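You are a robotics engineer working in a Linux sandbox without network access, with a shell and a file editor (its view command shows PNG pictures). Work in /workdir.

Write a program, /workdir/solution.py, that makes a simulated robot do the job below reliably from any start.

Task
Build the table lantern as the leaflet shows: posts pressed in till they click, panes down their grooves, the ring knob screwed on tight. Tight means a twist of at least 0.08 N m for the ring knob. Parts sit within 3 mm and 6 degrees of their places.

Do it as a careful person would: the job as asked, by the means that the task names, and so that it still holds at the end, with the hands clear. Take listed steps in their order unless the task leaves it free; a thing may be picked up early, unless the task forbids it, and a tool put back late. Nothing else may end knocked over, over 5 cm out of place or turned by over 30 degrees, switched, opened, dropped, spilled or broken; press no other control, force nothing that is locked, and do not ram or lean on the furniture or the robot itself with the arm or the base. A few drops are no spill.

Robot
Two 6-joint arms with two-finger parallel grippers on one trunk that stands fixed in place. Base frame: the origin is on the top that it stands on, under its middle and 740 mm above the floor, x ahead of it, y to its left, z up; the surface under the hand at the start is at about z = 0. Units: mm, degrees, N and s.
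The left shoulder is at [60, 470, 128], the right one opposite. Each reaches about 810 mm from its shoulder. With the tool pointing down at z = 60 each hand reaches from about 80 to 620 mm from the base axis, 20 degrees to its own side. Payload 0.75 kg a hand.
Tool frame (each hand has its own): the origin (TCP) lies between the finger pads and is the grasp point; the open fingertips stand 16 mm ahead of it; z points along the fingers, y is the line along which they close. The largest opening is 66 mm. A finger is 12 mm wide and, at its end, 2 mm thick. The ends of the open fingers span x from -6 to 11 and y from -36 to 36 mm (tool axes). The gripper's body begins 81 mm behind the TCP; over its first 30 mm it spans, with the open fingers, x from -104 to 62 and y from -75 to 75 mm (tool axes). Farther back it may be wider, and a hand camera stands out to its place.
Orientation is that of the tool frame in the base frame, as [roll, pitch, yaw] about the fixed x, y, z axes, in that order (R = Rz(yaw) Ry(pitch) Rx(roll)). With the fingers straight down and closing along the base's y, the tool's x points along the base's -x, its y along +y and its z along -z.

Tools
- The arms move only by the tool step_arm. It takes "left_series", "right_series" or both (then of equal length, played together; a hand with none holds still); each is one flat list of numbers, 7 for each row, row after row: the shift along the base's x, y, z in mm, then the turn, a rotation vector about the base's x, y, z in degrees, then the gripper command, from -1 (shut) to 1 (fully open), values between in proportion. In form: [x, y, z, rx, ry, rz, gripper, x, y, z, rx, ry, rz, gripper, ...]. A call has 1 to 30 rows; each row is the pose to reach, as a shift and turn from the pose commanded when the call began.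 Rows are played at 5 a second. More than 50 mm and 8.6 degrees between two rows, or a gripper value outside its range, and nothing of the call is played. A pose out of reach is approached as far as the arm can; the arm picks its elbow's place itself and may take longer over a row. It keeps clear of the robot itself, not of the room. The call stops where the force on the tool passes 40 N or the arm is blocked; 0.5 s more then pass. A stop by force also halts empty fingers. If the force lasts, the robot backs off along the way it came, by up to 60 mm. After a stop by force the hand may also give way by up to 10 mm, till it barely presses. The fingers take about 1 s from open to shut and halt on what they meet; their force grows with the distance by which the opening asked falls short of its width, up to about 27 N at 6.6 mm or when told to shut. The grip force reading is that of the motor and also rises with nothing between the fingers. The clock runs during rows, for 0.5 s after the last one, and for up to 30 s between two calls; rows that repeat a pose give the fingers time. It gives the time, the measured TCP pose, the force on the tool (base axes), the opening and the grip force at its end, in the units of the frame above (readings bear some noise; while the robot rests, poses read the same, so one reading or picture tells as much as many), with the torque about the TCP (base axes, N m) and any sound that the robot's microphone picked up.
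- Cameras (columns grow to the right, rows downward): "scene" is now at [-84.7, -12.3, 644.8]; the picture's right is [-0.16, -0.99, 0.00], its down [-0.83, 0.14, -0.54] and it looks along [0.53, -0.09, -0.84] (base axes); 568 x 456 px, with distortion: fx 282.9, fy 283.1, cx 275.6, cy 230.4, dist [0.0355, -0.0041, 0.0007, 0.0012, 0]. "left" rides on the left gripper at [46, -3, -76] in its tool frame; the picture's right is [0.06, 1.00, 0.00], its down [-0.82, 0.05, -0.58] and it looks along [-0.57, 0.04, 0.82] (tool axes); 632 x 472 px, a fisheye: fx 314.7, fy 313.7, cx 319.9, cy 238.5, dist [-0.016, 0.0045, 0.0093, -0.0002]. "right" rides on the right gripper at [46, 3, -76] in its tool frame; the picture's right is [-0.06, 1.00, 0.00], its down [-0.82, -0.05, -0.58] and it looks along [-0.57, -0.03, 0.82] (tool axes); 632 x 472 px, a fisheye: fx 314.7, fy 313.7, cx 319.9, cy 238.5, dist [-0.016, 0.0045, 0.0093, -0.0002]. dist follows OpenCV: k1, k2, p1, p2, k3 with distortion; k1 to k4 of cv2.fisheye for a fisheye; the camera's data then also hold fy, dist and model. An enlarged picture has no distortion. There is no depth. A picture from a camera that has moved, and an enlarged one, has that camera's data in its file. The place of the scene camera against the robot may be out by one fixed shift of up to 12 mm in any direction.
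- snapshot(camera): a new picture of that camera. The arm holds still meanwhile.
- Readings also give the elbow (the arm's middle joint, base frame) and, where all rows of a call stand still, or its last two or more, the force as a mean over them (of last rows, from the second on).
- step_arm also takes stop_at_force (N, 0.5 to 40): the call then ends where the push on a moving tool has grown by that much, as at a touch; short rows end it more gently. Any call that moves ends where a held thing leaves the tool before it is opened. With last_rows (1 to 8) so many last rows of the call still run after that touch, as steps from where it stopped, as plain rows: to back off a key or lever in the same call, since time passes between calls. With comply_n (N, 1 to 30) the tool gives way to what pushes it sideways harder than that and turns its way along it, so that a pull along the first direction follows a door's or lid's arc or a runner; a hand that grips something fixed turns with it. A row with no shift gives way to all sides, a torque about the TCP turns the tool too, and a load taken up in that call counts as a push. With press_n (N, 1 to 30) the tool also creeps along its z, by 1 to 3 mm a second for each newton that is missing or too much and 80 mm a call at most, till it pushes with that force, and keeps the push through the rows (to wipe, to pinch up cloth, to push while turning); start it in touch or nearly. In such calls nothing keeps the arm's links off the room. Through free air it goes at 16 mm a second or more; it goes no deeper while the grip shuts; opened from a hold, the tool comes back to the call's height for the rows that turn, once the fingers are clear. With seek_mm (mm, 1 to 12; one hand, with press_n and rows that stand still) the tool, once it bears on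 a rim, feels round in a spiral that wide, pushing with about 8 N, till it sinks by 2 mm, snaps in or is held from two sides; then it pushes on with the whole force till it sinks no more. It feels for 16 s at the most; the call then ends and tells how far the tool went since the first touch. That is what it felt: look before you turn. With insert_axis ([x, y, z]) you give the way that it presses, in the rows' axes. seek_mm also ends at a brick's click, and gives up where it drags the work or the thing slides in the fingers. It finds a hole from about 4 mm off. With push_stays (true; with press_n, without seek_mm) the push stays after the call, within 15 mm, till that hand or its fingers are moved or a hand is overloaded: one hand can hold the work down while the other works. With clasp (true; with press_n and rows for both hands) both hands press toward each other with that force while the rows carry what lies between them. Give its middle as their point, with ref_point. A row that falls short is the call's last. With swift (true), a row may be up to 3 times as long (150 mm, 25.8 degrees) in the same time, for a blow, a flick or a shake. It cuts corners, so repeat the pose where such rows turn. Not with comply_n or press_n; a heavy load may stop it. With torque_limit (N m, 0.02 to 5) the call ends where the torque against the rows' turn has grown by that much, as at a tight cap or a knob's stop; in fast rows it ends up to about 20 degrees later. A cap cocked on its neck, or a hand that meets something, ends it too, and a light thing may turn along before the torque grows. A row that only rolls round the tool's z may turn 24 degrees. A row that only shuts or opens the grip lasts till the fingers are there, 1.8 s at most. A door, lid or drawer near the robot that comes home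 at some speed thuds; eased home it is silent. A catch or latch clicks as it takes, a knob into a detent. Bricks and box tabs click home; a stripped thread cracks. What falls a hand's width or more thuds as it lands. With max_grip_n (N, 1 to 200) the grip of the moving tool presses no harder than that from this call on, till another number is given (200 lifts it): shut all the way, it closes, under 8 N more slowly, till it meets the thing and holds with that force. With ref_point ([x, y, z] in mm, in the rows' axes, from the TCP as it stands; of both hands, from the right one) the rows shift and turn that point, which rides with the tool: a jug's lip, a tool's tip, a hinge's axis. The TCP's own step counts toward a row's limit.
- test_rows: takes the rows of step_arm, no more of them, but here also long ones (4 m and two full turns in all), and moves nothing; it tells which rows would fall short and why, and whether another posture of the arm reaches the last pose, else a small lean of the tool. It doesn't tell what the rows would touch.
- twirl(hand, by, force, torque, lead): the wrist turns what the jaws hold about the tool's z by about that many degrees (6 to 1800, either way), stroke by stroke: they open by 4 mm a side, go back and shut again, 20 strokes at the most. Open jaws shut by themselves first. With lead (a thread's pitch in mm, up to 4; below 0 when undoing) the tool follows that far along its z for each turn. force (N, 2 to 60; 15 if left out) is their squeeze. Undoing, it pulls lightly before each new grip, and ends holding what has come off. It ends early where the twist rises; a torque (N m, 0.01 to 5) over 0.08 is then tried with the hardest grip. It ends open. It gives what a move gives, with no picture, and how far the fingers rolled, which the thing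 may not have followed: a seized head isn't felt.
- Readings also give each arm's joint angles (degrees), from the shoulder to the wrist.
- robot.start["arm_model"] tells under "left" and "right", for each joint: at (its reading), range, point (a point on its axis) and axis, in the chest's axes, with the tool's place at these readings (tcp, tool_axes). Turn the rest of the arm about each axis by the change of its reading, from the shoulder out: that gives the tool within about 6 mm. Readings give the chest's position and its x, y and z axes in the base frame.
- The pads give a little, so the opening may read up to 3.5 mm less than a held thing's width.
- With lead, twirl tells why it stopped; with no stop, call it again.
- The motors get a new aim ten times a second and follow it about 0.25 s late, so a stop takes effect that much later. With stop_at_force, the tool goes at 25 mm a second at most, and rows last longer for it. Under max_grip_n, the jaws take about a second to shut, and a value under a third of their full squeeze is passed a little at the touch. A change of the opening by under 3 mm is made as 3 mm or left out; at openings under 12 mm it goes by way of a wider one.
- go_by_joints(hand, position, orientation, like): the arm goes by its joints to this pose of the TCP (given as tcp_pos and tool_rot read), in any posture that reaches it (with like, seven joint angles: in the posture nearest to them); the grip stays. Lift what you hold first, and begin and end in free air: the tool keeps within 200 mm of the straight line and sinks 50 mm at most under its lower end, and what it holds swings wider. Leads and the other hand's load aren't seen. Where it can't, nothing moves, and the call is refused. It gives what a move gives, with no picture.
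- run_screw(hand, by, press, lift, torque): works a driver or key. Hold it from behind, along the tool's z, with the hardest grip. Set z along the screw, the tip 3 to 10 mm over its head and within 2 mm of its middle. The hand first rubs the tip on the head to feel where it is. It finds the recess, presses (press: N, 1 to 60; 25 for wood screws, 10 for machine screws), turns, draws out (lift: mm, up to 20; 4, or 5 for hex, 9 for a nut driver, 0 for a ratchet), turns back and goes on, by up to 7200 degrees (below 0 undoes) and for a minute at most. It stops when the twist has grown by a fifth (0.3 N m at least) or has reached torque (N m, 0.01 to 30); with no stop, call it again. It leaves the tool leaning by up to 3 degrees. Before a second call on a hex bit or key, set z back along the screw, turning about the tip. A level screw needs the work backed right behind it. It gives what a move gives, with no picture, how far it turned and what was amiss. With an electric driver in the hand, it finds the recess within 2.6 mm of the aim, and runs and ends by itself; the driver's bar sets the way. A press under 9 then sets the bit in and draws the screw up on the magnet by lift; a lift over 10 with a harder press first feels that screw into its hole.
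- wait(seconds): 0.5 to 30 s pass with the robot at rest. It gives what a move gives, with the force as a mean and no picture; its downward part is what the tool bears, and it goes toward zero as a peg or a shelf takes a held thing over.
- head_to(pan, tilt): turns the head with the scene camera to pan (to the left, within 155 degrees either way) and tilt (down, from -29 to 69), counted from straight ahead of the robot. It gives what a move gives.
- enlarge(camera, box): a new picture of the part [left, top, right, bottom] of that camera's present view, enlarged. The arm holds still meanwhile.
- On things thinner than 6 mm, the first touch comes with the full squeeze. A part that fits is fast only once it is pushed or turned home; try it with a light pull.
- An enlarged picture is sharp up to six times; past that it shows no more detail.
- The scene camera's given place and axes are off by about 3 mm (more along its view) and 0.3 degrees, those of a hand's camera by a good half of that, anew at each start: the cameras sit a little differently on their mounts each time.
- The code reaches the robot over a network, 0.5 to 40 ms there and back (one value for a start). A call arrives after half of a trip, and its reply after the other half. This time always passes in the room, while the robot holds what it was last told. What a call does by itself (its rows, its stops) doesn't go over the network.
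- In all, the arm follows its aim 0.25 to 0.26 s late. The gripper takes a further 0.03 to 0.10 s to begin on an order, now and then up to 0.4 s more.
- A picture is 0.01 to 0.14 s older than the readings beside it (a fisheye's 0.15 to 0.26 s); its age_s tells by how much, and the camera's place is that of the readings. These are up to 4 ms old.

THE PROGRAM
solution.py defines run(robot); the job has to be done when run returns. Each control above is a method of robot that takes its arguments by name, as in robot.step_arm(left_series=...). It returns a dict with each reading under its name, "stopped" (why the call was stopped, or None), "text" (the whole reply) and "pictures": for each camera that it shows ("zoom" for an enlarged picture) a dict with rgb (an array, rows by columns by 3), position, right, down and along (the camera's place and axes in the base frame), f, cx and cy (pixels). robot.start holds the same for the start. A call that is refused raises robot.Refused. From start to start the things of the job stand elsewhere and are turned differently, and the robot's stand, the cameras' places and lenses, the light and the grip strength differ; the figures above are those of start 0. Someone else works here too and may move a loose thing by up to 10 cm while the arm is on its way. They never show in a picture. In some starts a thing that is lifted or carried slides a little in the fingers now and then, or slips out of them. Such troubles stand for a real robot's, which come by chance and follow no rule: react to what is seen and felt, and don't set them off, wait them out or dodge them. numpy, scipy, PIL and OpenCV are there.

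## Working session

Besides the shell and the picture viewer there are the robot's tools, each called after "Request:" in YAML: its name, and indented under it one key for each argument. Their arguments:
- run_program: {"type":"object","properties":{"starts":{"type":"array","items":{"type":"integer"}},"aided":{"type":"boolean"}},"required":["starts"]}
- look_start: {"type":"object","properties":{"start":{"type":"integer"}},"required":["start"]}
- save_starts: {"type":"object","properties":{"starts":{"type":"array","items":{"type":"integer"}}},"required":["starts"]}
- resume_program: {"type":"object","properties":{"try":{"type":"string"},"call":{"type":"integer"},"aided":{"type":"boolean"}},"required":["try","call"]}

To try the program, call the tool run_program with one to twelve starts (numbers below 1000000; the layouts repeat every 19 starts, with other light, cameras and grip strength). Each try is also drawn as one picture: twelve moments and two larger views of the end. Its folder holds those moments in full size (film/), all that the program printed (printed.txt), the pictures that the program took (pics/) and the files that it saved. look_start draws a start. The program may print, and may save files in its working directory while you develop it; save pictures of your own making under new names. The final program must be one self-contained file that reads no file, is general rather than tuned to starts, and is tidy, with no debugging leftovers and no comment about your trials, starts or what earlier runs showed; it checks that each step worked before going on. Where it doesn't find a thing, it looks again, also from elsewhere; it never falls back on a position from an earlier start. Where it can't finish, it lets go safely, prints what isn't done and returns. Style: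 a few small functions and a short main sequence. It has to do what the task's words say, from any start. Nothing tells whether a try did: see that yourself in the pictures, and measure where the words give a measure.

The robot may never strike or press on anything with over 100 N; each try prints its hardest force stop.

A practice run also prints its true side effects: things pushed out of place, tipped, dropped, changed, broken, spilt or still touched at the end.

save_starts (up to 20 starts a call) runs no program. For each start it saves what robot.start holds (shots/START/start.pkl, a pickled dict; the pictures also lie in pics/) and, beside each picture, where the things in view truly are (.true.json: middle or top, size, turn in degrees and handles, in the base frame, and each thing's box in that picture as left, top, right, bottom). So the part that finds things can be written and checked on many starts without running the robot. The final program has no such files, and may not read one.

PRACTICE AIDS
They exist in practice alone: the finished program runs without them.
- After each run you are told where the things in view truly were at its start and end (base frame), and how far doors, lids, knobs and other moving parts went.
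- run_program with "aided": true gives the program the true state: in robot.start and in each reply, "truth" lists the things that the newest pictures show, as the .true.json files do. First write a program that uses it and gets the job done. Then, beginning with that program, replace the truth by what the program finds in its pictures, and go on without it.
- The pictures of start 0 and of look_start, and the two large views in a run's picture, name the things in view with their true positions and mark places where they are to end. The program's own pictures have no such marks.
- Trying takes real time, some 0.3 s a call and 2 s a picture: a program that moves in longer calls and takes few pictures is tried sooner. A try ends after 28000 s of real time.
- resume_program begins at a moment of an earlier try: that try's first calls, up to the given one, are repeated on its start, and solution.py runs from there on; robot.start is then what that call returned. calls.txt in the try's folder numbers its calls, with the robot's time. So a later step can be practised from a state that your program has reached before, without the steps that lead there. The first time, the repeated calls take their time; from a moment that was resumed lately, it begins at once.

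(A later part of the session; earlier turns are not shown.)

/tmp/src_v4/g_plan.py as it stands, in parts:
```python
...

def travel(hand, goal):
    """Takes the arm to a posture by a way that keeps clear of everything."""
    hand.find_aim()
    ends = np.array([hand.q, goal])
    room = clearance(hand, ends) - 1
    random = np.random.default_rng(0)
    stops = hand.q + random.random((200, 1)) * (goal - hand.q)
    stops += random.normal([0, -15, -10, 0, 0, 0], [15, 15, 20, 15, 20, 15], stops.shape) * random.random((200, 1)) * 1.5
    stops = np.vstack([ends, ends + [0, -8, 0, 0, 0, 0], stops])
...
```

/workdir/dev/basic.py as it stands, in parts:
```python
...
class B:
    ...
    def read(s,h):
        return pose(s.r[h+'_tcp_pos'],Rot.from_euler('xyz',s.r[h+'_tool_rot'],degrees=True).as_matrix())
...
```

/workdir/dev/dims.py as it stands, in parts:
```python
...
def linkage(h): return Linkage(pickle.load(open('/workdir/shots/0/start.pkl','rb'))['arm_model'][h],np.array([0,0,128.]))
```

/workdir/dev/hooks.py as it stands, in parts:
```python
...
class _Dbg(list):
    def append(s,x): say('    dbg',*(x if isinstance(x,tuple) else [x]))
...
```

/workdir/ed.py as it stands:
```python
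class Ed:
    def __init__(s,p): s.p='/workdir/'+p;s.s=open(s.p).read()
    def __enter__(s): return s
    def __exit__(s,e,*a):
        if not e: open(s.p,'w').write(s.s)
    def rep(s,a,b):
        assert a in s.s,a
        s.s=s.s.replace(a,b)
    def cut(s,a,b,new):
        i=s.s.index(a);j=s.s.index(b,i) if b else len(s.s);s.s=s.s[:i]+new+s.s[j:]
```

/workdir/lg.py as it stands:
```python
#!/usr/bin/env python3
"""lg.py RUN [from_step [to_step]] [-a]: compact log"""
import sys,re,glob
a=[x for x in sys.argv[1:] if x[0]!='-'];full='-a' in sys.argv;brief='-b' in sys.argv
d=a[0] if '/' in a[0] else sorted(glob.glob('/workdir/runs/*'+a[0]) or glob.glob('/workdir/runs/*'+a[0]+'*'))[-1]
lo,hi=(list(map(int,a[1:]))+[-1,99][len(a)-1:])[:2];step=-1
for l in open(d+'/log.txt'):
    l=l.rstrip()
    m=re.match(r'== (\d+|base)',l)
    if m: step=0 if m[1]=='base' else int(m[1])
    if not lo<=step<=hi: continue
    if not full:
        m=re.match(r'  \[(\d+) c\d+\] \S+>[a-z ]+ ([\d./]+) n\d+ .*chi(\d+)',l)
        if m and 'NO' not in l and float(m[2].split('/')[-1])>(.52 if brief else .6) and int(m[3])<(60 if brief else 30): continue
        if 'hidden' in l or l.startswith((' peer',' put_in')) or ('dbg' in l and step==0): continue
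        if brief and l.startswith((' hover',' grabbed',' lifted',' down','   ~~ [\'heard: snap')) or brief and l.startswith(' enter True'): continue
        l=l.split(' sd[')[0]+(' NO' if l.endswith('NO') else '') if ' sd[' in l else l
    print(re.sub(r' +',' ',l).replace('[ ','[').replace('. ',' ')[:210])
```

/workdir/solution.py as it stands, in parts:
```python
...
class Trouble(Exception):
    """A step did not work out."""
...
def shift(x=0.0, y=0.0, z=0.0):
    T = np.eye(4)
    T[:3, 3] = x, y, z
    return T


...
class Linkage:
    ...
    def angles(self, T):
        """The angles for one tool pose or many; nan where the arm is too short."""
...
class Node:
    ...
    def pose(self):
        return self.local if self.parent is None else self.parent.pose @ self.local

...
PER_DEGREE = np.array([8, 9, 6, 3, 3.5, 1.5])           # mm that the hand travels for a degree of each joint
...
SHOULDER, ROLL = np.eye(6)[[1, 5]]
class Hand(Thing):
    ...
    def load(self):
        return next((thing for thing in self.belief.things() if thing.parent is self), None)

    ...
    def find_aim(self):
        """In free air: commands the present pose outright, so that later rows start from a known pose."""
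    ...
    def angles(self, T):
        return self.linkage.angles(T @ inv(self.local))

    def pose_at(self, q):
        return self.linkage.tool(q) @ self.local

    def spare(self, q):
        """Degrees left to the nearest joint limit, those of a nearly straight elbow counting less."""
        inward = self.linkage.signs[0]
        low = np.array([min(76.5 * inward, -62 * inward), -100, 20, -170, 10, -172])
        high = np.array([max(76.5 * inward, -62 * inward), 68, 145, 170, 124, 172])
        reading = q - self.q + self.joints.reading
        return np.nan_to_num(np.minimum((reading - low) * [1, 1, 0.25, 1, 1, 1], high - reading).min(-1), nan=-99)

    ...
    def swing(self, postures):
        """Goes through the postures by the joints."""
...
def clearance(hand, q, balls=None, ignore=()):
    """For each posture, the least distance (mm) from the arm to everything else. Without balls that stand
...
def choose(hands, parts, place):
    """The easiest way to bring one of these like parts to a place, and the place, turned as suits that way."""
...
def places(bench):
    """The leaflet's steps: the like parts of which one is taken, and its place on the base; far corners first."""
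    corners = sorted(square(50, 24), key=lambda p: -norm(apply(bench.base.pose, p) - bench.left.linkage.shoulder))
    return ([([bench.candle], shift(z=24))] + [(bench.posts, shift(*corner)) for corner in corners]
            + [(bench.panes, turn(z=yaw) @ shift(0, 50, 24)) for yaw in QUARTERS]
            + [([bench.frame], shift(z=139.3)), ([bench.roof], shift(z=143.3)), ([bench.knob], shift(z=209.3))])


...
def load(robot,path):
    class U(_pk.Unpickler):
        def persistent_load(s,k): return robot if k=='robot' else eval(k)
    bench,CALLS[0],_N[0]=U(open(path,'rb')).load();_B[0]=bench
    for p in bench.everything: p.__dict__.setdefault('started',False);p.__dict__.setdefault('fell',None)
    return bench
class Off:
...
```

```bash
cd /workdir && cat src/h_parts.py
```

```text
# ---------------------------------------------------------------- how each part is taken and put in

PAD = 3.6, 0, 11    # the middle of the pads in the tool frame


def holds(point, yaws, tilts, pad=PAD):
    """Tool poses on a part that have the pads at this point of it."""
    return np.array([shift(*point) @ turn(z=yaw) @ turn(y=180 + tilt) @ shift(*np.negative(pad))
                     for yaw in yaws for tilt in tilts])


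def either(first, last, step=5):
    return [side * angle for side in (1, -1) for angle in range(first, last + 1, step)]


def turns(yaws, T=np.eye(4)):
    return np.array([turn(z=yaw) @ T for yaw in yaws])


class Grip:
    """A way to hold a part: its width there, the fingers' opening and way before and after, and the tool's poses."""

    def __init__(self, width, opening, depth, *poses):
        self.width, self.opening, self.depth, self.holds = width, opening, depth, np.vstack(poses)
        self.balls = np.vstack([hand_balls(opening), hand_balls(width)])


@dataclasses.dataclass(eq=False)
class Kind:
    name: str
    shape: Shape
    rests: list         # the poses in which it may rest on the table
    grips: tuple = ()   # it is put in with the last of them
    turns: tuple = (0,)  # the turns about its z that leave it the same
    clear: float = 0.0  # its height over its place when it first meets what takes it,
    entry: float = 0.0  # and when it has to be lined up best
    foot: float = 0.0   # the height of its leading end in its own frame
    likeness: float = 0.63  # the share of its edges that a search of the whole table must find


TILTS = range(-60, 61, 5)
SQUARELY = turns(range(0, 90, 6))
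KNOB_LYING = shift(0, 5.8, 8) @ turn(x=105.5) @ shift(z=-23)    # with the middle of its ring over the origin
LEAFLET = Kind('leaflet', leaflet_shape(), turns(range(-112, -67, 2)))
POST_BOARD = Kind('post board', board_shape((100, 35), 21, 4.8), turns(range(-180, 0, 5)))
PANE_BOARD = Kind('pane board', board_shape((100, 60), 25, (2.25, 46.6)), turns(range(-180, 0, 5)))
BASE = Kind('base', base_shape(), SQUARELY, [Grip(48, 66, 30, holds((0, 0, 31), range(0, 360, 15), range(-30, 31, 10)))])
CANDLE = Kind('candle', candle_shape(), [np.eye(4), *turns(range(0, 180, 10), shift(-35, 0, 20) @ turn(y=90))],
              [Grip(40, 60, 45, holds((0, 0, 20), range(0, 360, 30), either(70, 130, 15))),
               Grip(40, 56, 45, holds((0, 0, 52), range(0, 360, 30), range(-60, 61, 10)))], range(0, 360, 30), 10, 10)
POST = Kind('post', post_shape(), turns(range(0, 360, 6), shift(-55, 0, 8) @ turn(y=90)),
            [Grip(16, 32, 45, holds((0, 0, 45), QUARTERS, either(30, 130, 10)),
                  *(holds((0, 0, z), QUARTERS, either(50, 130, 20)) for z in (15, 100))),
             Grip(16, 36, 65, holds((0, 0, 80), QUARTERS, TILTS))], QUARTERS, 13.5, 13.5, -14)
PANE = Kind('pane', pane_shape(), turns(range(0, 180, 4), shift(0, 57, 1.5) @ turn(x=90)),
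            [Grip(3, 24, 50, *(turn(z=yaw) @ holds((32, 0, 80), (0,), range(0, 70, 5)) @ turn(z=roll)
                               for yaw in (0, 180) for roll in (0, 180)),
                  *(shift(z=57) @ turn(y=edge) @ holds((x, 0, 31 if edge % 180 else 42), (0, 180), range(-40, 41, 20))
                    for edge in QUARTERS for x in (-25, 0, 25) if edge)),
             Grip(3, 24, 50, holds((0, 0, 84), (0, 180), range(-25, 26, 5)), holds((0, 0, 101), (0, 180), either(30, 40)),
                  *(turn(z=yaw) @ holds((15, 0, 101), (0,), range(20, 50, 5)) @ turn(z=roll)
                    for yaw in (0, 180) for roll in (0, 180)))], (0, 180), 125, 114)
FRAME = Kind('top frame', frame_shape(), SQUARELY,
             [Grip(21, 42, 30, *(turn(z=a) @ holds((0, 50.5, 7.5), (0, 180), TILTS) for a in QUARTERS))], QUARTERS, 9, 9)
ROOF = Kind('roof', roof_shape(), SQUARELY,
            [Grip(2.5, 22, 30, *(turn(z=a) @ holds((0, 37.7, 2), (0, 180), range(135, 226, 15)) for a in QUARTERS)),
             Grip(34, 56, 40, holds((0, 0, 55), QUARTERS, TILTS))], QUARTERS, 8, 8)
KNOB = Kind('ring knob', knob_shape(), [*turns(range(0, 360, 15), KNOB_LYING), *turns(range(0, 180, 15))],
            [Grip(32, 48, 40, *(inv(KNOB_LYING) @ holds((0, 0, 6.4), np.arange(-36, 37, 12) + yaw, range(-56, 57, 8), (3.6, 0, 12.7))
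                                for yaw in (90, 270))),
             Grip(24, 42, 40, holds((0, 0, 5), 180 + np.array(either(66, 114, 8)), either(100, 150, 10), (3.6, 0, 9))),
             Grip(6, 30, 15, holds((0, 0, 27.8), (0, 180), (0,), (0, 0, 4.5)))], range(0, 360, 20), 9, 9, likeness=0.5)


NOWHERE = shift(z=5000)


class Part(Thing):
    """A thing of the job. Till it is found it counts as being far above the table."""

    def __init__(self, belief, kind, parent=None, local=NOWHERE, cov=spread(1, 1)):
        super().__init__(belief, kind.name, kind.shape, parent, local, cov)
        self.kind, self.hold = kind, None
        self.haunts = []    # the slots and seats, as pairs of a thing and a pose on it, into which it may have dropped
        self.fell = None    # where it was last before it fell, if it has
        self.started = False    # whether it is on its thread

    @property
    def lost(self):
        return self.pose[2, 3] > 1000

    @property
    def squarely(self):
        """Whether it stands or lies on the table as it would if somebody had put it there."""
        return self.parent is None and self.fell is None

    def leave(self, parent, local, cov):
        """Notes that it is out of the fingers, and where."""
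        self.hold = None
        self.put(parent, local, cov)

    def lose(self):
        self.fell = self.fell if self.lost else apply(self.pose, self.shape.middle)
        self.leave(None, NOWHERE, spread(1, 1))

    def rests(self):
        """The poses in which it may rest on the table; with things on it, it has turned by little."""
        if len(self.family()) > 1 and not self.lost:
            return turns(yaw_of(self.pose) + np.arange(-44, 45, 4))
        return self.kind.rests

    def in_fingers(self, mm, degrees):
        """The covariance of the held part's twist for these errors in the tool frame, at the pads."""
        A = carry(inv(self.local) @ shift(*PAD))
        return A @ spread(mm, degrees) @ A.T

    def slack(self):
        if isinstance(self.parent, Hand):
            return self.in_fingers([5, 0.1, 5], [0.1, 6, 0.1])
        if self.squarely:
            return turned(self.pose, spread([12, 12, 0.1], [0.1, 0.1, 8]))
        return turned(self.pose, spread(2.5, 2.5) if self.parent else spread(6, 6), self.shape.middle)


# ---------------------------------------------------------------- choosing hands and holds

Hold = collections.namedtuple('Hold', 'hand grip pose')
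Way = collections.namedtuple('Way', 'cost part holds')


def effort(hand, poses, margin=1):
    """How awkward these tool poses are, summed over the first axis; infinite where one is out of reach."""
    q = hand.angles(poses)
    spare = hand.spare(q)
    cost = 4 / (spare.clip(0) + 2) + 3 * (1 + poses[..., 2, 2]) + ((60 - q[..., 2]).clip(0) / 40) ** 2
    return np.where(spare > margin, cost + (q[..., 3] / 100) ** 2 + (q[..., 5] / 300) ** 2, np.inf).sum(0)


def crowding(room, least):
    return np.where(room > least, 8 / (np.maximum(room, least) - least + 3), np.inf)


def strain(hand, grip, poses, ignore, extra=0.0):
    """The effort of these tool poses, and more where the hand comes near other things."""
    cost = effort(hand, poses) + extra
    easiest = np.argsort(cost)[:min(250, np.isfinite(cost).sum())]
    room = np.zeros(len(cost))
    room[easiest] = clearance(hand, hand.angles(poses[:, easiest]), grip.balls, ignore).min(0)
    return cost + crowding(room, 0.5)


def taking(grip, at):
    """The tool's poses before, at and after the grip."""
    return np.array([at @ shift(z=-grip.depth - 15), at, shift(z=40) @ at])


def leaving(kind, at):
    """The tool's poses before, at and after a part is put in."""
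    return np.array([shift(z=kind.clear + 5) @ at, at, at @ shift(z=-kind.grips[-1].depth)])


@functools.cache
def passing(kind):
    """The cost of passing a part from each of its holds to each other one."""
    fingers = np.vstack([apply(grip.holds, grip.balls[:, :3]) for grip in kind.grips]).astype(np.float32)
    radii, room = kind.grips[0].balls[:, 3], []
    for grip in kind.grips:
        shape = hand_shape(grip.width, grip.opening - grip.width)
        for T in inv(grip.holds).astype(np.float32):
            room.append((shape.gaps(fingers.reshape(-1, 3) @ T[:3, :3].T + T[:3, 3]).reshape(-1, len(radii)) - radii).min(1))
    return 6 + 2 * crowding(np.minimum(room, np.transpose(room)), 2)


def ways_to_hold(hands, part, gone=()):
    """For each hand and each hold with which the part can be put in, the easiest way to get it so."""
    options = [(grip, pose) for grip in part.kind.grips for pose in grip.holds]
    count, found = len(part.kind.grips[-1].holds), {hand: [] for hand in hands}
    for hand in hands:
        if part.hold:
            costs = np.where([hand is part.hold.hand and (pose == part.hold.pose).all() for _, pose in options], 0, np.inf)
        else:
            costs = np.concatenate([strain(hand, grip, taking(grip, part.pose @ grip.holds), [part, *gone])
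                                    for grip in part.kind.grips])
        chains = [[Hold(hand, *option)] for option in options]
        for _ in range(3):
            found[hand].append([Way(cost, part, chain) for cost, chain in zip(costs, chains)][-count:])
            hand, costs = hand.other, costs[:, None] + passing(part.kind)
            chains = [chains[i] + [Hold(hand, *option)] for i, option in zip(costs.argmin(0), options)]
            costs = costs.min(0)
    return [min(ways, key=lambda way: way.cost) for hand in hands for ways in zip(*found[hand])]


def choose(hands, parts, place):
    """The easiest way to bring one of these like parts to a place, and the place, turned as suits that way."""
    kind, best = parts[0].kind, (np.inf, None, None)
    ways = [min(ways, key=lambda way: way.cost) for ways in zip(*(ways_to_hold(hands, part) for part in parts))]
    for hand in hands:
        options = [(w, place @ T) for w in ways if w.holds[-1].hand is hand and w.cost < np.inf for T in turns(kind.turns)]
        if options:
            poses = leaving(kind, np.array([T @ w.holds[-1].pose for w, T in options]))
            costs = strain(hand, kind.grips[-1], poses, parts, [w.cost for w, _ in options])
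            if costs.min() < best[0]:
                best = costs.min(), *options[costs.argmin()]
    if best[0] == np.inf:
        raise Trouble(f'no hand can bring the {kind.name} to its place')
    return best[1:]


def way_room(part, goals):
    """For a part that slides on the table to each of these poses: the room round it there, and whether the way is clear."""
    boxes = boxes_of((t.shape, t.pose) for t in part.belief.things() if t not in part.family())[1:]
    rim = apply(part.pose, box_points(part.shape))
    rim = rim[np.argsort(rim[:, 2])]
    rim = rim[np.unique(rim[:, :2].round(), axis=0, return_index=True)[1]].clip([-np.inf, -np.inf, 10]) - part.pose[:3, 3]
    yaws = Rotation.from_matrix(goals[:, :3, :3] @ part.pose[:3, :3].T).as_rotvec(degrees=True)[:, 2]
    rooms = [box_gaps(apply(spins(2, share * yaws), rim) + (part.pose + share * (goals - part.pose))[:, None, :3, 3], boxes).min(1)
             for share in np.linspace(0, 1, 13)]
    return rooms[-1], np.min(rooms, 0) > np.minimum(6, rooms[0] - 1)


def choose_site(hands, base, steps):
    """The pose on the table, with a clear way to it, at which the lantern is easiest to build."""
    here = shift(*base.pose[:2, 3]) @ turn(z=yaw_of(base.pose))
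    sites = np.array([here] + [shift(x, y) @ turn(z=yaw_of(here) + a) for x in range(140, 400, 10)
                               for y in range(-120, 150, 10) for a in range(-45, 45, 10)])
    room, passable = way_room(base, sites)
    room[0], passable[0] = max(room[0], 11), True
    fine = passable & (room > 10)
    sites, cost = sites[fine], 40 / room[fine] + 4 * np.flatnonzero(fine).astype(bool)
    all_parts = list(dict.fromkeys(part for parts, _ in steps for part in parts))
    ways = {part: ways_to_hold(hands, part, [base, *(p for p in all_parts[:i] if p.kind is not part.kind)])
            for i, part in enumerate(all_parts)}
    for (parts, place), kept in zip(reversed(steps), np.geomspace(1500, 60, len(steps)).astype(int)):
        kind, least = parts[0].kind, np.full((len(parts), len(sites)), np.inf)
        for alike in zip(*(ways[part] for part in parts)):
            getting, (hand, _, hold) = np.array([[way.cost] for way in alike]), alike[0].holds[-1]
            if (getting < np.minimum(least, 40)).any():
                at = sites[:, None] @ place @ turns(kind.turns[:4]) @ hold
                least = np.minimum(least, getting + effort(hand, leaving(kind, at), 2.5).min(1))
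        cost = cost + np.where(least.min(0) < np.inf, least.clip(max=40).mean(0), np.inf)
        order = np.argsort(cost)[:kept]
        sites, cost = sites[order], cost[order]
        DBG.append((kind.name, least[:, order[0]], np.isfinite(cost).sum(), sites[0, :2, 3]))
    if not np.isfinite(cost).any():
        raise Trouble('there is no place for the lantern that the hands reach')
    return sites[0]
```

```bash
cd /workdir && export OMP_NUM_THREADS=1 OPENBLAS_NUM_THREADS=1 && cat > /tmp/t1.py <<'E'
exec(open('/workdir/solution.py').read())
import glob
for n in range(19,31):
    f=sorted(glob.glob(f'runs/043_start{n}/state_free_c*'),key=lambda s:int(s.split('_c')[-1][:-4]))[-1]
    b=load(Off(n%19),f)
    for h in b.hands:
        rest = np.array([5 * h.linkage.signs[0], -35, 75, 0, 110, 0])
        if np.abs(h.q-rest).max()>5 and h.pose[2,3]>200 and abs(h.pose[1,3])<200:
            print(n,h.name,h.q,'gap',h.gap,'room',clearance(h,h.q),[clearance(h,h.angles(h.pose@shift(z=-z))).round(1).item() for z in (10,20,30,40,60)],[h.spare(h.angles(h.pose@shift(z=-z))).round(1).item() for z in (0,10,20,30,40,60)], clearance(h,h.q+[0,-8,0,0,0,0]),h.spare(h.q+[0,-8,0,0,0,0]))
E
python3 /tmp/t1.py; ./lg.py 043_start21 5 5
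```

```text
19 left [-61.3  35.4  31.7  -0.  113.3  25.4] gap 30.5 room 11.00846464528064 [11.0, nan, nan, nan, nan] [3.0, 1.2, -99.0, -99.0, -99.0, -99.0] 50.012332927469046 3.022338623958893
20 left [-65.8  22.9  52.8  -0.4 104.3  35.9] gap 29.8 room 9.66047682533113 [9.6, 11.0, 18.1, 27.1, 38.6] [8.2, 7.4, 6.5, 5.5, 4.3, 0.5] 49.185625083495715 8.186600288222913
20 right [ 54.1  -8.4  90.9  17.7  74.2 -37.7] gap 66.0 room 64.42982657119515 [73.5, 80.8, 80.9, 80.3, 77.3] [17.6, 17.3, 17.0, 16.7, 16.3, 15.6] 80.301513671875 17.60123985915821
21 left [-57.1  12.8  67.9  -0.3  99.6  25.8] gap 30.5 room 11.489040379969822 [11.4, 12.7, 19.3, 27.9, 46.9] [12.1, 11.5, 10.8, 10.0, 9.3, 7.5] 43.79785956737843 12.088796879952813
21 right [ 64.9  -0.1  81.7   5.6  69.8 -11.3] gap 66.0 room 72.6842400665727 [78.4, 78.7, 78.9, 79.2, 79.5] [11.9, 12.0, 12.2, 12.4, 12.6, 12.9] 80.72726440429688 11.883917022367129
22 left [-65.9  23.2  52.6   0.3 104.8  30.1] gap 30.4 room 11.271970019416756 [11.2, 11.6, 17.2, 25.6, 37.7] [8.1, 7.3, 6.4, 5.3, 4.1, -0.5] 47.096709779019484 8.114486769203653
22 right [ 54.  -10.1  92.7  17.9  74.2 -37.8] gap 66.0 room 69.2223831108692 [78.2, 80.9, 80.9, 80.2, 77.2] [18.0, 17.7, 17.4, 17.1, 16.8, 16.0] 79.84735107421875 18.045582042277786
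23 left [-73.9   7.4  75.3  -0.2  97.4  23.4] gap 30.2 room 11.345610634691354 [11.3, 12.5, 19.2, 27.9, 46.9] [2.9, 2.9, 2.9, 2.9, 2.9, 3.0] 40.37828352104795 2.888993200681554
23 right [ 59.6  -2.8  85.3  21.1  77.1 -46.7] gap 66.0 room 68.77211788295139 [77.6, 79.6, 79.7, 78.5, 75.4] [16.4, 16.1, 15.8, 15.4, 15.1, 14.3] 80.93630981445312 16.415963155242093
24 left [-63.1  17.6  60.4  -0.4 101.2  30.4] gap 30.4 room 10.860597636233877 [10.9, 13.3, 20.7, 29.7, 46.4] [10.2, 9.5, 8.7, 7.9, 7.0, 4.8] 49.00642669595683 10.164087058312425
24 right [ 54.7  -4.6  87.1  17.8  73.8 -37.1] gap 65.9 room 68.25982091392936 [77.0, 80.2, 80.3, 80.0, 77.1] [16.8, 16.5, 16.2, 15.9, 15.6, 14.9] 80.886962890625 16.797942986472545
25 left [-62.2  19.   59.3   0.4 102.5  34.1] gap 30.4 room 10.623578188093973 [10.6, 10.8, 16.2, 24.6, 42.5] [9.8, 9.1, 8.3, 7.5, 6.5, 3.0] 44.540857438539454 9.846475366464965
25 right [ 66.2  -8.   90.5   5.   69.  -10. ] gap 65.9 room 68.91249604864927 [77.8, 80.9, 80.9, 80.9, 80.9] [10.8, 10.9, 11.1, 11.3, 11.4, 11.8] 80.40188598632812 10.792603151460014
26 left [-63.7  28.8  42.8   0.4 109.2  34.2] gap 30.5 room 10.753836384096815 [10.7, 12.6, 19.8, nan, nan] [5.5, 4.4, 3.1, 1.4, -99.0, -99.0] 53.19716917068557 5.5248982987102995
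26 right [ 62.5 -12.7  94.9   7.   69.6 -13.7] gap 65.8 room 65.43380968558904 [74.4, 80.8, 80.7, 80.6, 80.4] [13.0, 13.3, 13.5, 13.8, 14.0, 14.6] 78.86260986328125 13.039654727319999
27 left [-66.6  22.7  53.6   0.9 104.2  35.1] gap 29.8 room 10.037568338142478 [10.0, 10.3, 16.2, 24.8, 39.1] [8.3, 7.5, 6.6, 5.6, 4.5, -0.1] 46.555031842971665 8.305735761529132
27 right [ 53.8  -9.5  91.8  17.8  74.2 -37.3] gap 66.0 room 71.94614178748589 [80.9, 81.0, 81.0, 79.9, 76.8] [17.8, 17.5, 17.2, 16.9, 16.5, 15.8] 80.03817749023438 17.777000171679447
28 left [-63.2  38.3  26.5   0.  115.1  42.3] gap 29.6 room 8.38127161078819 [nan, nan, nan, nan, nan] [1.7, -99.0, -99.0, -99.0, -99.0, -99.0] 48.269366795022066 1.7088898628452451
28 right [ 57.5 -15.4  97.5   9.2  70.1 -19.3] gap 66.0 room 68.2893381830313 [77.3, 80.3, 80.2, 80.0, 79.8] [19.7, 19.4, 19.1, 18.8, 18.5, 17.7] 77.5345458984375 19.673814361355543
29 left [-52.  -14.7  97.  -18.8  74.7  39.6] gap 65.9 room 80.65695190429688 [80.6, 80.5, 80.4, 79.5, 76.4] [19.3, 19.0, 18.7, 18.3, 18.0, 17.2] 77.8662109375 19.296833439357613
29 right [ 67.8  28.4  42.7  -0.3 107.2  33.9] gap 30.2 room 10.256100704052614 [10.3, 14.5, 22.7, nan, nan] [5.7, 4.7, 3.5, 1.8, -99.0, -99.0] 56.36642242644122 5.740613057777422
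30 left [-59.9  19.5  58.3   0.7 102.5  23. ] gap 30.1 room 10.637402947411545 [10.7, 11.4, 17.4, 26.0, 44.9] [9.5, 8.8, 8.0, 7.1, 6.1, 3.7] 46.41759020776276 9.477304878418593
30 right [ 63.4  -5.4  87.2   6.4  70.  -12.9] gap 65.9 room 74.66751637187815 [80.3, 80.4, 80.5, 80.6, 80.8] [12.6, 12.8, 13.0, 13.2, 13.4, 13.9] 80.822265625 12.634944722859771
== 5 post c163 t316 r941
 way 18.6 [('right', [0.0, 9.0, 22.0, 84.0, 84.0, -59.0]), ('left', [0.0, 1.0, 92.0, -119.0, 119.0, 16.0])]
 TROUBLE no clear way for the right arm c165
 FREE [] c165 t327 r955
 [088 c177] scene>leaflet 0.76 n446 d[0.1 -0.3 -1.5 -1.1 -0.3 -0.5] chi32
 found base[286 116 0] post b[34 187 0] pane b[318 345 0] roof[328 -93 0] top fr[158 -88 0] ring k[307 -237 14]
== 5 post c177 t327 r974
 way 18.6 [('right', [0.0, 9.0, 22.0, 84.0, 84.0, -59.0]), ('left', [0.0, 1.0, 92.0, -119.0, 119.0, 16.0])]
 TROUBLE no clear way for the right arm c177
 FREE [] c177 t327 r981
 found base[286 116 0] post b[34 187 0] pane b[318 345 0] roof[328 -93 0] top fr[158 -88 0] ring k[307 -238 14]
== 5 post c189 t327 r1004
 way 18.6 [('right', [0.0, 9.0, 22.0, 84.0, 84.0, -59.0]), ('left', [0.0, 1.0, 92.0, -119.0, 119.0, 16.0])]
 TROUBLE no clear way for the right arm c189
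 FREE [] c189 t327 r1011
 [105 c194] left>base 0.60/0.64 n791 d[2.6 -8.8 -0.6 0.1 0.3 0.1] chi101
 [106 c194] left>post board 0.58/0.57 n268 d[4.6 2.4 -2.7 0.4 -0.1 0.5] chi16
 [107 c194] left>pane board 0.80 n650 d[-5.7 -1.5 2.7 0.2 -0.4 0.7] chi50
 [108 c194] left>roof 0.59/0.58 n119 d[2.4 -1.5 3.6 -0.5 -0.1 -0.4] chi36
 [110 c194] left>ring knob 0.35/0.00 n25 d[-1.4 -0.4 -0.5 -0 1.6 -0.5] chi3 NO
 search best 0.35 [290 -222 0.]
 [112 c200] right>ring knob 0.37/0.37 n72 d[-2.1 -3.1 -5.1 0.5 2.5 -0.8] chi6 NO
 search best 0.36 [308 -242.2 14.1]
 found base[287 117 0] post b[35 188 0] pane b[319 347 0] roof[328 -92 0] top fr[158 -87 0] ring k[307 -236 14]
== 5 post c213 t387 r1105
 way 18.4 [('right', [0.0, 9.0, 22.0, 84.0, 84.0, -59.0]), ('left', [0.0, 1.0, 92.0, -119.0, 119.0, 16.0])]
 TROUBLE no clear way for the right arm c213
 FREE [] c213 t387 r1113
 [115 c218] right>base 0.54/0.58 n321 d[6.7 -7.5 -5.6 0.9 0.8 -1.1] chi69
 [116 c218] right>post board 0.47/0.48 n82 d[-2.6 0.4 -4.1 0.4 -0 -0.1] chi6 NO
 search best 0.48 [38 186 0.]
 search best 0.37 [162 -66 0.]
 [117 c218] right>roof 0.53/0.53 n223 d[5.1 1.2 -1.2 0.2 -0.1 0.7] chi25
 [119 c218] right>ring knob 0.41/0.44 n72 d[-0.5 -1.2 -2.4 -0.1 -0.5 0.1] chi14 NO
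 search best 0.46 [308 -242.2 14.1]
 found base[288 117 0] post b[35 188 0] pane b[319 347 0] roof[329 -91 0] top fr[160 -87 0] ring k[309 -235 14]
== 5 post c231 t423 r1185
 way 19.9 [('left', [0.0, 11.0, 83.0, 94.0, -94.0, 49.0]), ('right', [-0.0, -9.0, 8.0, -54.0, -54.0, -78.0]), ('left', [0.0, 4.0, 91.0, -127.0, 127.0, 0.0])]
 grabbed gap 15.2 hold err [-0.9 -0 0.1 0 -0.3 0 ] grip 32.7
 lifted 15.2 [0.4, 0.7, -2.5] [-0.02, -0.06, 0.0] c238 t440 r1206
 grabbed gap 15.2 hold err [0.5 -0 1.1 0 -0.1 -0 ] grip 33.2
 grabbed gap 15.2 hold err [0.6 0 -0.5 -0 0.1 0 ] grip 33.2
 hover [0.4 1.5 18.4 0.5 -0.4 -0.3] q [-54.3 1.4 106.6 -0.5 71.7 -29.4]
 hover [0.1 1.2 18.8 0.4 -0.4 -0.2] q [-54.3 1.3 106.7 -0.5 71.8 -29.4]
 enter True [0.3 0.4 3.6 -0.2 -0 -0.2] [2.0, -2.7, -0.5] [0.02, 0.04, -0.02]
 down [1 1 1.2 0.1 -0.1 -0.2] [0.4, 0.4, 11.0] [0.21, 0.13, -0.03] 15.2
 ~~ ['heard: snap']
 dbg sits [-0.1 -0.2 0.1 -0 0.1 0.1]
```

```bash
cd /workdir && ./lg.py 043_start19 12 | awk '/screw/{n++; if(n%9!=0 && n<95) next} {print}' | cut -c1-150 | tail -60
```

```text
== 12 ring knob c395 t747 r1609
 way 10.7 [('right', [0.0, 10.0, 5.0, 54.0, 54.0, -78.0]), ('left', [-0.0, 0.0, 32.0, 0.0, 180.0, 0.0])]
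 grabbed gap 22.3 hold err [0.3 0 0.4 0 0 0 ] grip 33.0
 lifted 22.3 [0.5, 0.7, -1.5] [0.03, -0.02, -0.04] c405 t774 r1634
 grabbed gap 5.0 hold err [-0.6 -0 0.9 0 -0.2 0 ] grip 33.4
 hover [0.2 1 14.3 -0.6 0.7 -0.2] q [-61.8 32.5 36.9 0.4 110.2 -160 ]
 hover [0.2 0.1 12.2 0.3 0.5 -0 ] q [-61.4 33.4 35.9 -0.3 110.9 -159.9]
 enter True [-0.7 -0.1 6.5 0.6 -0.3 -0 ] [-2.3, 5.2, -0.2] [-0.11, -0.02, 0.06]
 down [-0.7 -0.1 6.5 0.6 -0.3 -0 ] [-2.3, 5.2, -0.2] [-0.11, -0.02, 0.06] 5.0
 dbg screw 180 5.0 [-0.05, -0.13, 0.05] [-1.2, 2.6, 0.4] [1.4 -1.5 6 -2 0.9]
 dbg screw 360 5.0 [-0.06, 0.05, 0.04] [-0.8, -0.6, 0.2] [0.8 -0.4 5 -0.1 0.1]
 dbg screw 540 4.8 [0.04, -0.01, 0.07] [0.1, -1.0, 3.5] [0.7 -0.1 4 0.2 0.5]
 [197 c486] left>roof 0.72/0.72 n899 d[0.3 0.3 0.1 -0.1 -0.3 2.1] chi30
 dbg screw 720 5.0 [0.03, 0.05, 0.02] [-0.4, -1.0, 0.5] [0.1 -0.1 3.2 -0.3 -0.8]
 dbg screw 900 5.0 [-0.08, -0.02, 0.04] [-1.7, 2.5, -1.5] [1 -0.4 2.7 -0.3 -0.3]
 [201 c519] left>roof 0.69/0.70 n891 d[0.7 -0.2 0.7 -0 0 3.8] chi75
 dbg screw 1080 5.0 [0.11, -0.04, 0.02] [1.5, -1.5, 4.5] [0.6 -0 2 -0.1 -0.1]
 dbg screw 1260 5.0 [0.0, 0.03, 0.02] [0.4, -2.3, 2.6] [0.6 0.1 1.6 0.2 0.1]
 dbg screw 1440 5.0 [-0.03, -0.04, 0.02] [-1.5, 2.1, 1.1] [0.2 -0.1 1.2 0.4 0.6]
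 dbg screw 1620 5.0 [-0.01, -0.04, 0.09] [-0.5, -0.2, 1.0] [-0.7 -1.7 1 -0.3 0.8]
 dbg screw 1800 5.0 [0.02, 0.0, 0.05] [1.5, -3.9, 6.4] [-0.6 -3.7 -0.1 -0.6 -0.4]
 [209 c588] left>roof 0.70/0.70 n881 d[-0.3 -1 0.1 0.1 0 2.1] chi38
 dbg screw 1900 5.0 [0.02, -0.08, 0.04] [-0.9, 0.4, 1.6] [1.1 -2.7 0.1 -0.3 -0.3]
 dbg screw 1920 5.0 [-0.02, -0.11, 0.03] [-2.0, 0.2, -0.2] [1 -3.2 -0 -0.4 -0.4]
 dbg screw 1940 5.0 [-0.12, -0.03, 0.02] [-0.5, 1.9, -0.6] [0.6 -3.1 -0 -0.3 -0.4]
 dbg screw 1960 5.0 [-0.08, -0.12, 0.06] [-2.1, 2.3, -1.7] [0.3 -3.3 -0 -0.4 -0.5]
 dbg screw 1980 5.0 [0.04, -0.09, 0.03] [-0.9, 2.3, -1.3] [-0.1 -3.5 -0 -0.5 -0.6]
 TROUBLE the fingers have missed the ring knob c607
 FREE [] c607 t1000 r2046
 found base[298 36 0] post b[243 235 0] pane b[431 217 0]
== 12 ring knob c622 t1012 r2069
 way 21.2 [('left', [-0.0, 12.0, 35.0, 98.0, -98.0, 45.0]), ('right', [-1.0, -8.0, -0.0, -67.0, -58.0, -80.0]), ('left', [-0.0, 0.0, 32.0, 0.0, 180.0,
 [219 c624] left>ring knob 0.73/0.74 n167 d[0.3 0 -0.5 0.1 -0.3 5.5] chi48
 grabbed gap 5.0 hold err [1.1 -0 -0.8 -0 0.5 -0 ] grip 33.4
 dbg screw 20 5.0 [-0.07, -0.09, 0.06] [-1.9, 1.7, -0.2] [0.8 0.1 -0.2 -0.1 -0 ]
 dbg screw 40 5.0 [-0.01, -0.04, 0.03] [-1.0, 3.7, 0.9] [1.4 -0.3 -0.2 -0.4 0 ]
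 dbg screw 60 5.0 [0.02, -0.01, -0.01] [-1.4, 1.6, 0.5] [1.5 -0.3 -0.3 -0.4 -0.1]
 dbg screw 80 5.0 [0.03, -0.08, 0.04] [-2.0, 1.9, -0.1] [1.8 -0.8 -0.3 -0.5 -0.3]
 dbg screw 100 5.0 [0.1, 0.0, 0.03] [-0.5, -0.4, -0.2] [1.7 -1.2 -0.3 -0.6 -0.4]
 dbg screw 120 5.0 [-0.04, -0.08, 0.09] [-1.5, 1.8, 0.2] [1.7 -1.8 -0.3 -0.8 -0.5]
 dbg screw 140 5.0 [-0.03, -0.07, 0.02] [-0.8, 0.5, -0.6] [1.5 -1.8 -0.4 -0.7 -0.6]
 dbg screw 160 5.0 [0.08, 0.03, 0.04] [-1.1, -0.5, 0.0] [1 -2.1 -0.5 -0.9 -0.6]
 dbg screw 180 5.0 [-0.1, -0.04, 0.03] [-1.2, 3.3, 0.0] [0.5 -2.3 -0.3 -1 -0.6]
 dbg screw 200 5.0 [-0.01, -0.08, 0.03] [-1.1, 2.6, 0.3] [0.5 -0 -0.2 -0.3 -0.1]
 dbg screw 220 5.0 [-0.08, -0.07, 0.15] [-4.1, 3.4, 0.9] [1 0.1 -0.2 -0.3 -0.3]
 dbg screw 240 5.5 [0.03, -0.09, 0.45] [-2.0, 2.1, -0.8] [1.6 -0.2 -0.4 -0.4 -0.5]
 dbg sits [0.2 -0.1 -0.6 -0.1 0.1 10.8]
 FREE [] c657 t1053 r2138
 TROUBLE no clear way for the left arm c657
END c657 t1053 r2142
```

```bash
cd /workdir && sed -n '600,609p' runs/043_start19/calls.txt | cut -c1-260; grep -n -B6 -A3 "have missed" runs/043_start19/log.txt | cut -c1-220; ls runs/043_start19/pics | tail -42 | grep png | tr '\n' ' '
```

```text
600 990.7 s step_arm
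601 992.4 s step_arm
602 994.6 s step_arm
603 994.6 s enlarge
604 996.3 s step_arm
605 997.2 s step_arm
606 998.0 s step_arm
607 999.5 s step_arm
608 1001.1 s step_arm
609 1008.1 s step_arm
515-    dbg screw 1920 5.0 [-0.02, -0.11, 0.03] [-2.0, 0.2, -0.2] [ 1.  -3.2 -0.  -0.4 -0.4]
516-    dbg screw 1940 5.0 [-0.12, -0.03, 0.02] [-0.5, 1.9, -0.6] [ 0.6 -3.1 -0.  -0.3 -0.4]
517-    dbg screw 1960 5.0 [-0.08, -0.12, 0.06] [-2.1, 2.3, -1.7] [ 0.3 -3.3 -0.  -0.4 -0.5]
518-    dbg screw 1980 5.0 [0.04, -0.09, 0.03] [-0.9, 2.3, -1.3] [-0.1 -3.5 -0.  -0.5 -0.6]
519-  [211 c603] left>roof 0.74/0.73 n895 d[-0.7 -1.3 -0.3 -0.  -0.   0.4] chi3 sd[0.2 0.2 0.4 0.2 0.2 0.2]
520-  [212 c603] left>ring knob 0.74/0.74 n148 d[ 0.3  0.1 -0.4  0.1 -0.7  5. ] chi5 sd[0.2 0.1 0.6 0.3 0.5 0.8]
521: TROUBLE the fingers have missed the ring knob c607
522- FREE [] c607 t1000 r2046
523-  [213 c622] scene>leaflet 0.82 n408 d[ 0.  -0.7  0.8  0.   0.1  0.1] chi1 sd[0.4 0.8 0.6 0.2 0.2 0.3]
524-  [214 c622] scene>base 0.71/0.71 n1154 d[ 0.2 -0.4 -0.5 -0.1  0.2  0.1] chi3 sd[0.4 0.4 0.7 0.1 0.1 0.1]
599_zoom.png 618_zoom.png 635_zoom.png 650_zoom.png 658_zoom.png 659_zoom.png 660_zoom.png 661_zoom.png 662_zoom.png 663_zoom.png 664_zoom.png 665_zoom.png 666_zoom.png 667_zoom.png 668_zoom.png 669_zoom.png 672_zoom.png 675_zoom.png 690_zoom.png 704_zoom.png 705_zoom.png 
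```

```bash
cd /workdir && export OMP_NUM_THREADS=1 OPENBLAS_NUM_THREADS=1 && cat > /tmp/t1.py <<'E'
exec(open('/workdir/solution.py').read())
b=load(Off(0),'runs/043_start19/state_free_c607.pkl')
print(b.left.reply['text'][:900])
b=load(Off(2),'runs/043_start21/state_05_c177.pkl')
(_,part,chain),place=choose(b.hands,b.posts,b.base.pose@places(b)[4][1])
hand,grip,pose=chain[0]
q=hand.angles(part.pose @ pose @ shift(z=-grip.depth - 15));print(hand.name,q,hand.spare(q),clearance(hand,q),clearance(hand,q,grip.balls,[part]),hand.gap,hand.pose_at(q)[:3],part.pose[:3,3])
for d in np.vstack([np.eye(6)*8,-np.eye(6)*8]): print(d,clearance(hand,q+d).round(1),hand.spare(q+d).round(1))
E
python3 /tmp/t1.py
```

```text
clock: 999.5
left_tcp_pos: [297.3, 49.9, 234.0]
left_tool_rot: [176.7, -3.3, 148.3]
left_force: [-1.9, 0.6, 6.5]
left_mean force: [-0.77, -0.34, 0.4]
left_ft_torque: [-0.18, 0.5, 0.05]
left_finger_gap: 22.1
left_grip_force: 32.3
left_joint angles: [61.1, 32.1, 0.0, 41.9, -1.4, 110.5, 28.8]
left_elbow: [161.9, 286.0, 349.9]
right_tcp_pos: [240.8, -129.5, 297.5]
right_tool_rot: [179.3, 29.2, -104.9]
right_force: [-0.8, -0.3, -0.9]
right_mean force: [0.13, 0.07, -0.05]
right_ft_torque: [-0.03, 0.0, 0.01]
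right_finger_gap: 66.0
right_grip_force: 0.0
right_joint angles: [57.3, -12.2, 0.0, 94.9, 9.9, 69.8, -19.2]
right_elbow: [56.8, -474.9, 433.8]
left joints allow a turn about the tool's z of: [200.0, -140.0]
chest position: [-0.0, 0.0, 128.1]
chest axes: [[1.0, 0.0, 0.0], [0.0, 1.0, 0.0], [0.0, 0.0, 1.0]]
head pan, tilt: [-9.7, 55.8]
 way 18.6 [('right', [0.0, 9.0, 22.0, 84.0, 84.0, -59.0]), ('left', [0.0, 1.0, 92.0, -119.0, 119.0, 16.0])]
right [  69.8   49.3   69.6   72.4   79.6 -117.3] 7.170026190125526 6.181592083496355 6.181592083496355 65.5 [[ 0.3 -0.4 -0.9 67.8]
 [-0.1 -0.9  0.3 93.7]
 [-0.9 -0.  -0.3 64.1]] [  6.9 117.2  21.1]
[8. 0. 0. 0. 0. 0.] -6.7 -0.8
[0. 8. 0. 0. 0. 0.] -44.4 7.2
[0. 0. 8. 0. 0. 0.] -10.8 7.2
[0. 0. 0. 8. 0. 0.] 3.1 7.2
[0. 0. 0. 0. 8. 0.] 12.4 7.2
[0. 0. 0. 0. 0. 8.] 6.2 7.2
[-8. -0. -0. -0. -0. -0.] -13.3 12.6
[-0. -8. -0. -0. -0. -0.] 28.7 7.2
[-0. -0. -8. -0. -0. -0.] -9.2 7.2
[-0. -0. -0. -8. -0. -0.] 6.7 7.2
[-0. -0. -0. -0. -8. -0.] -0.1 7.2
[-0. -0. -0. -0. -0. -8.] 6.2 7.2
```

```bash
cd /workdir && export OMP_NUM_THREADS=1 OPENBLAS_NUM_THREADS=1 && python3 - <<'E'
from ed import Ed
with Ed('src/g_plan.py') as e:
    s=open('src/g_plan.py').read()
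    i=s.index('def travel(hand, goal):')
    e.rep(s[i:],'''def route(hand, goal, squeeze):
    """The postures by way of which the arm gets to the goal, if any. It keeps well clear of everything,
    except that within squeeze mm of either end it may be as near to things as it is there."""
    ends = np.array([hand.q, goal])
    room = clearance(hand, ends) - 1
    random = np.random.default_rng(squeeze)
    stops = hand.q + random.random((200, 1)) * (goal - hand.q)
    stops += random.normal([0, -15, -10, 0, 0, 0], [15, 15, 20, 15, 20, 15], stops.shape) * random.random((200, 1)) * 1.5
    stops = np.vstack([ends - 8 * SHOULDER, ends - 16 * SHOULDER, stops])
    stops = np.vstack([ends, stops[(hand.spare(stops) > 0.5) & (clearance(hand, stops) > 25)]])
    length = cdist(stops * PER_DEGREE, stops * PER_DEGREE)
    cost = length + 60

    @functools.cache
    def clear(i, j):
        q = np.linspace(stops[i], stops[j], int(length[i, j] / 12) + 2)
        needed = (room + 0.15 * (cdist(q * PER_DEGREE, ends * PER_DEGREE) - squeeze).clip(0)).min(1).clip(max=25)
        return (clearance(hand, q) >= needed).all()

    while clear.cache_info().currsize < 1000:
        before, way = dijkstra(cost, indices=1, return_predecessors=True)[1], [0]
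        if before[0] < 0:
            break
        while way[-1] != 1:
            way.append(before[way[-1]])
        blocked = [(i, j) for i, j in zip(way, way[1:]) if not clear(i, j)]
        if not blocked:
            return stops[way[1:]]
        for i, j in blocked:
            cost[i, j] = cost[j, i] = np.inf


def travel(hand, goal):
    """Takes the arm to a posture by a way that keeps clear of everything."""
    hand.find_aim()
    for squeeze in (0, 40, 100):
        way = route(hand, goal, squeeze)
        if way is not None:
            return hand.swing(way)
    raise Trouble(f'no clear way for the {hand.name} arm')
''')
E
python3 build.py dev/hooks.py; cat > /tmp/t1.py <<'E'
exec(open('/workdir/solution.py').read())
import glob
def tryit(h,q):
    for sq in (0,40,100):
        t0=_time.time();w=route(h,q,sq);print('  ',sq,None if w is None else w.round().tolist(),'%.1fs'%(_time.time()-t0))
        if w is not None: break
for n in range(19,31):
    f=sorted(glob.glob(f'runs/043_start{n}/state_free_c*'),key=lambda s:int(s.split('_c')[-1][:-4]))[-1]
    b=load(Off(n%19),f)
    for h in b.hands:
        rest = np.array([5 * h.linkage.signs[0], -35, 75, 0, 110, 0])
        if h.gap<40: print(n,h.q);tryit(h,rest)
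b=load(Off(2),'runs/043_start21/state_05_c177.pkl')
(_,part,chain),place=choose(b.hands,b.posts,b.base.pose@places(b)[4][1])
hand,grip,pose=chain[0]
q=hand.angles(part.pose @ pose @ shift(z=-grip.depth - 15));tryit(hand,q)
E
python3 /tmp/t1.py
```

```text
1944 lines
19 [-61.3  35.4  31.7  -0.  113.3  25.4]
   0 None 3.7s
   40 [[-61.0, 27.0, 32.0, -0.0, 113.0, 25.0], [-5.0, -35.0, 75.0, 0.0, 110.0, 0.0]] 1.2s
20 [-65.8  22.9  52.8  -0.4 104.3  35.9]
   0 None 3.9s
   40 [[-66.0, 15.0, 53.0, -0.0, 104.0, 36.0], [-5.0, -35.0, 75.0, 0.0, 110.0, 0.0]] 1.2s
21 [-57.1  12.8  67.9  -0.3  99.6  25.8]
   0 None 3.9s
   40 [[-57.0, 5.0, 68.0, -0.0, 100.0, 26.0], [-5.0, -35.0, 75.0, 0.0, 110.0, 0.0]] 1.0s
22 [-65.9  23.2  52.6   0.3 104.8  30.1]
   0 None 3.9s
   40 [[-64.0, 4.0, 51.0, -0.0, 111.0, 18.0], [-5.0, -35.0, 75.0, 0.0, 110.0, 0.0]] 1.7s
23 [-73.9   7.4  75.3  -0.2  97.4  23.4]
   0 None 3.8s
   40 [[-74.0, -1.0, 75.0, -0.0, 97.0, 23.0], [-5.0, -35.0, 75.0, 0.0, 110.0, 0.0]] 1.3s
24 [-63.1  17.6  60.4  -0.4 101.2  30.4]
   0 None 3.8s
   40 [[-63.0, 10.0, 60.0, -0.0, 101.0, 30.0], [-5.0, -35.0, 75.0, 0.0, 110.0, 0.0]] 1.1s
25 [-62.2  19.   59.3   0.4 102.5  34.1]
   0 None 3.7s
   40 [[-56.0, -3.0, 72.0, -3.0, 100.0, 44.0], [-5.0, -35.0, 75.0, 0.0, 110.0, 0.0]] 1.4s
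26 [-63.7  28.8  42.8   0.4 109.2  34.2]
   0 None 4.0s
   40 [[-64.0, 21.0, 43.0, 0.0, 109.0, 34.0], [-5.0, -35.0, 75.0, 0.0, 110.0, 0.0]] 1.3s
27 [-66.6  22.7  53.6   0.9 104.2  35.1]
   0 None 4.0s
   40 [[-60.0, 0.0, 67.0, -3.0, 102.0, 45.0], [-5.0, -35.0, 75.0, 0.0, 110.0, 0.0]] 1.5s
28 [-63.2  38.3  26.5   0.  115.1  42.3]
   0 None 3.9s
   40 [[-63.0, 30.0, 27.0, 0.0, 115.0, 42.0], [-5.0, -35.0, 75.0, 0.0, 110.0, 0.0]] 1.4s
29 [ 67.8  28.4  42.7  -0.3 107.2  33.9]
   0 None 4.3s
   40 [[68.0, 20.0, 43.0, -0.0, 107.0, 34.0], [5.0, -35.0, 75.0, 0.0, 110.0, 0.0]] 1.4s
30 [-59.9  19.5  58.3   0.7 102.5  23. ]
   0 None 4.6s
   40 [[-60.0, 11.0, 58.0, 1.0, 102.0, 23.0], [-5.0, -35.0, 75.0, 0.0, 110.0, 0.0]] 1.2s
 way 18.6 [('right', [0.0, 9.0, 22.0, 84.0, 84.0, -59.0]), ('left', [0.0, 1.0, 92.0, -119.0, 119.0, 16.0])]
   0 None 5.0s
   40 [[70.0, 41.0, 70.0, 72.0, 80.0, -117.0], [70.0, 49.0, 70.0, 72.0, 80.0, -117.0]] 1.7s
```

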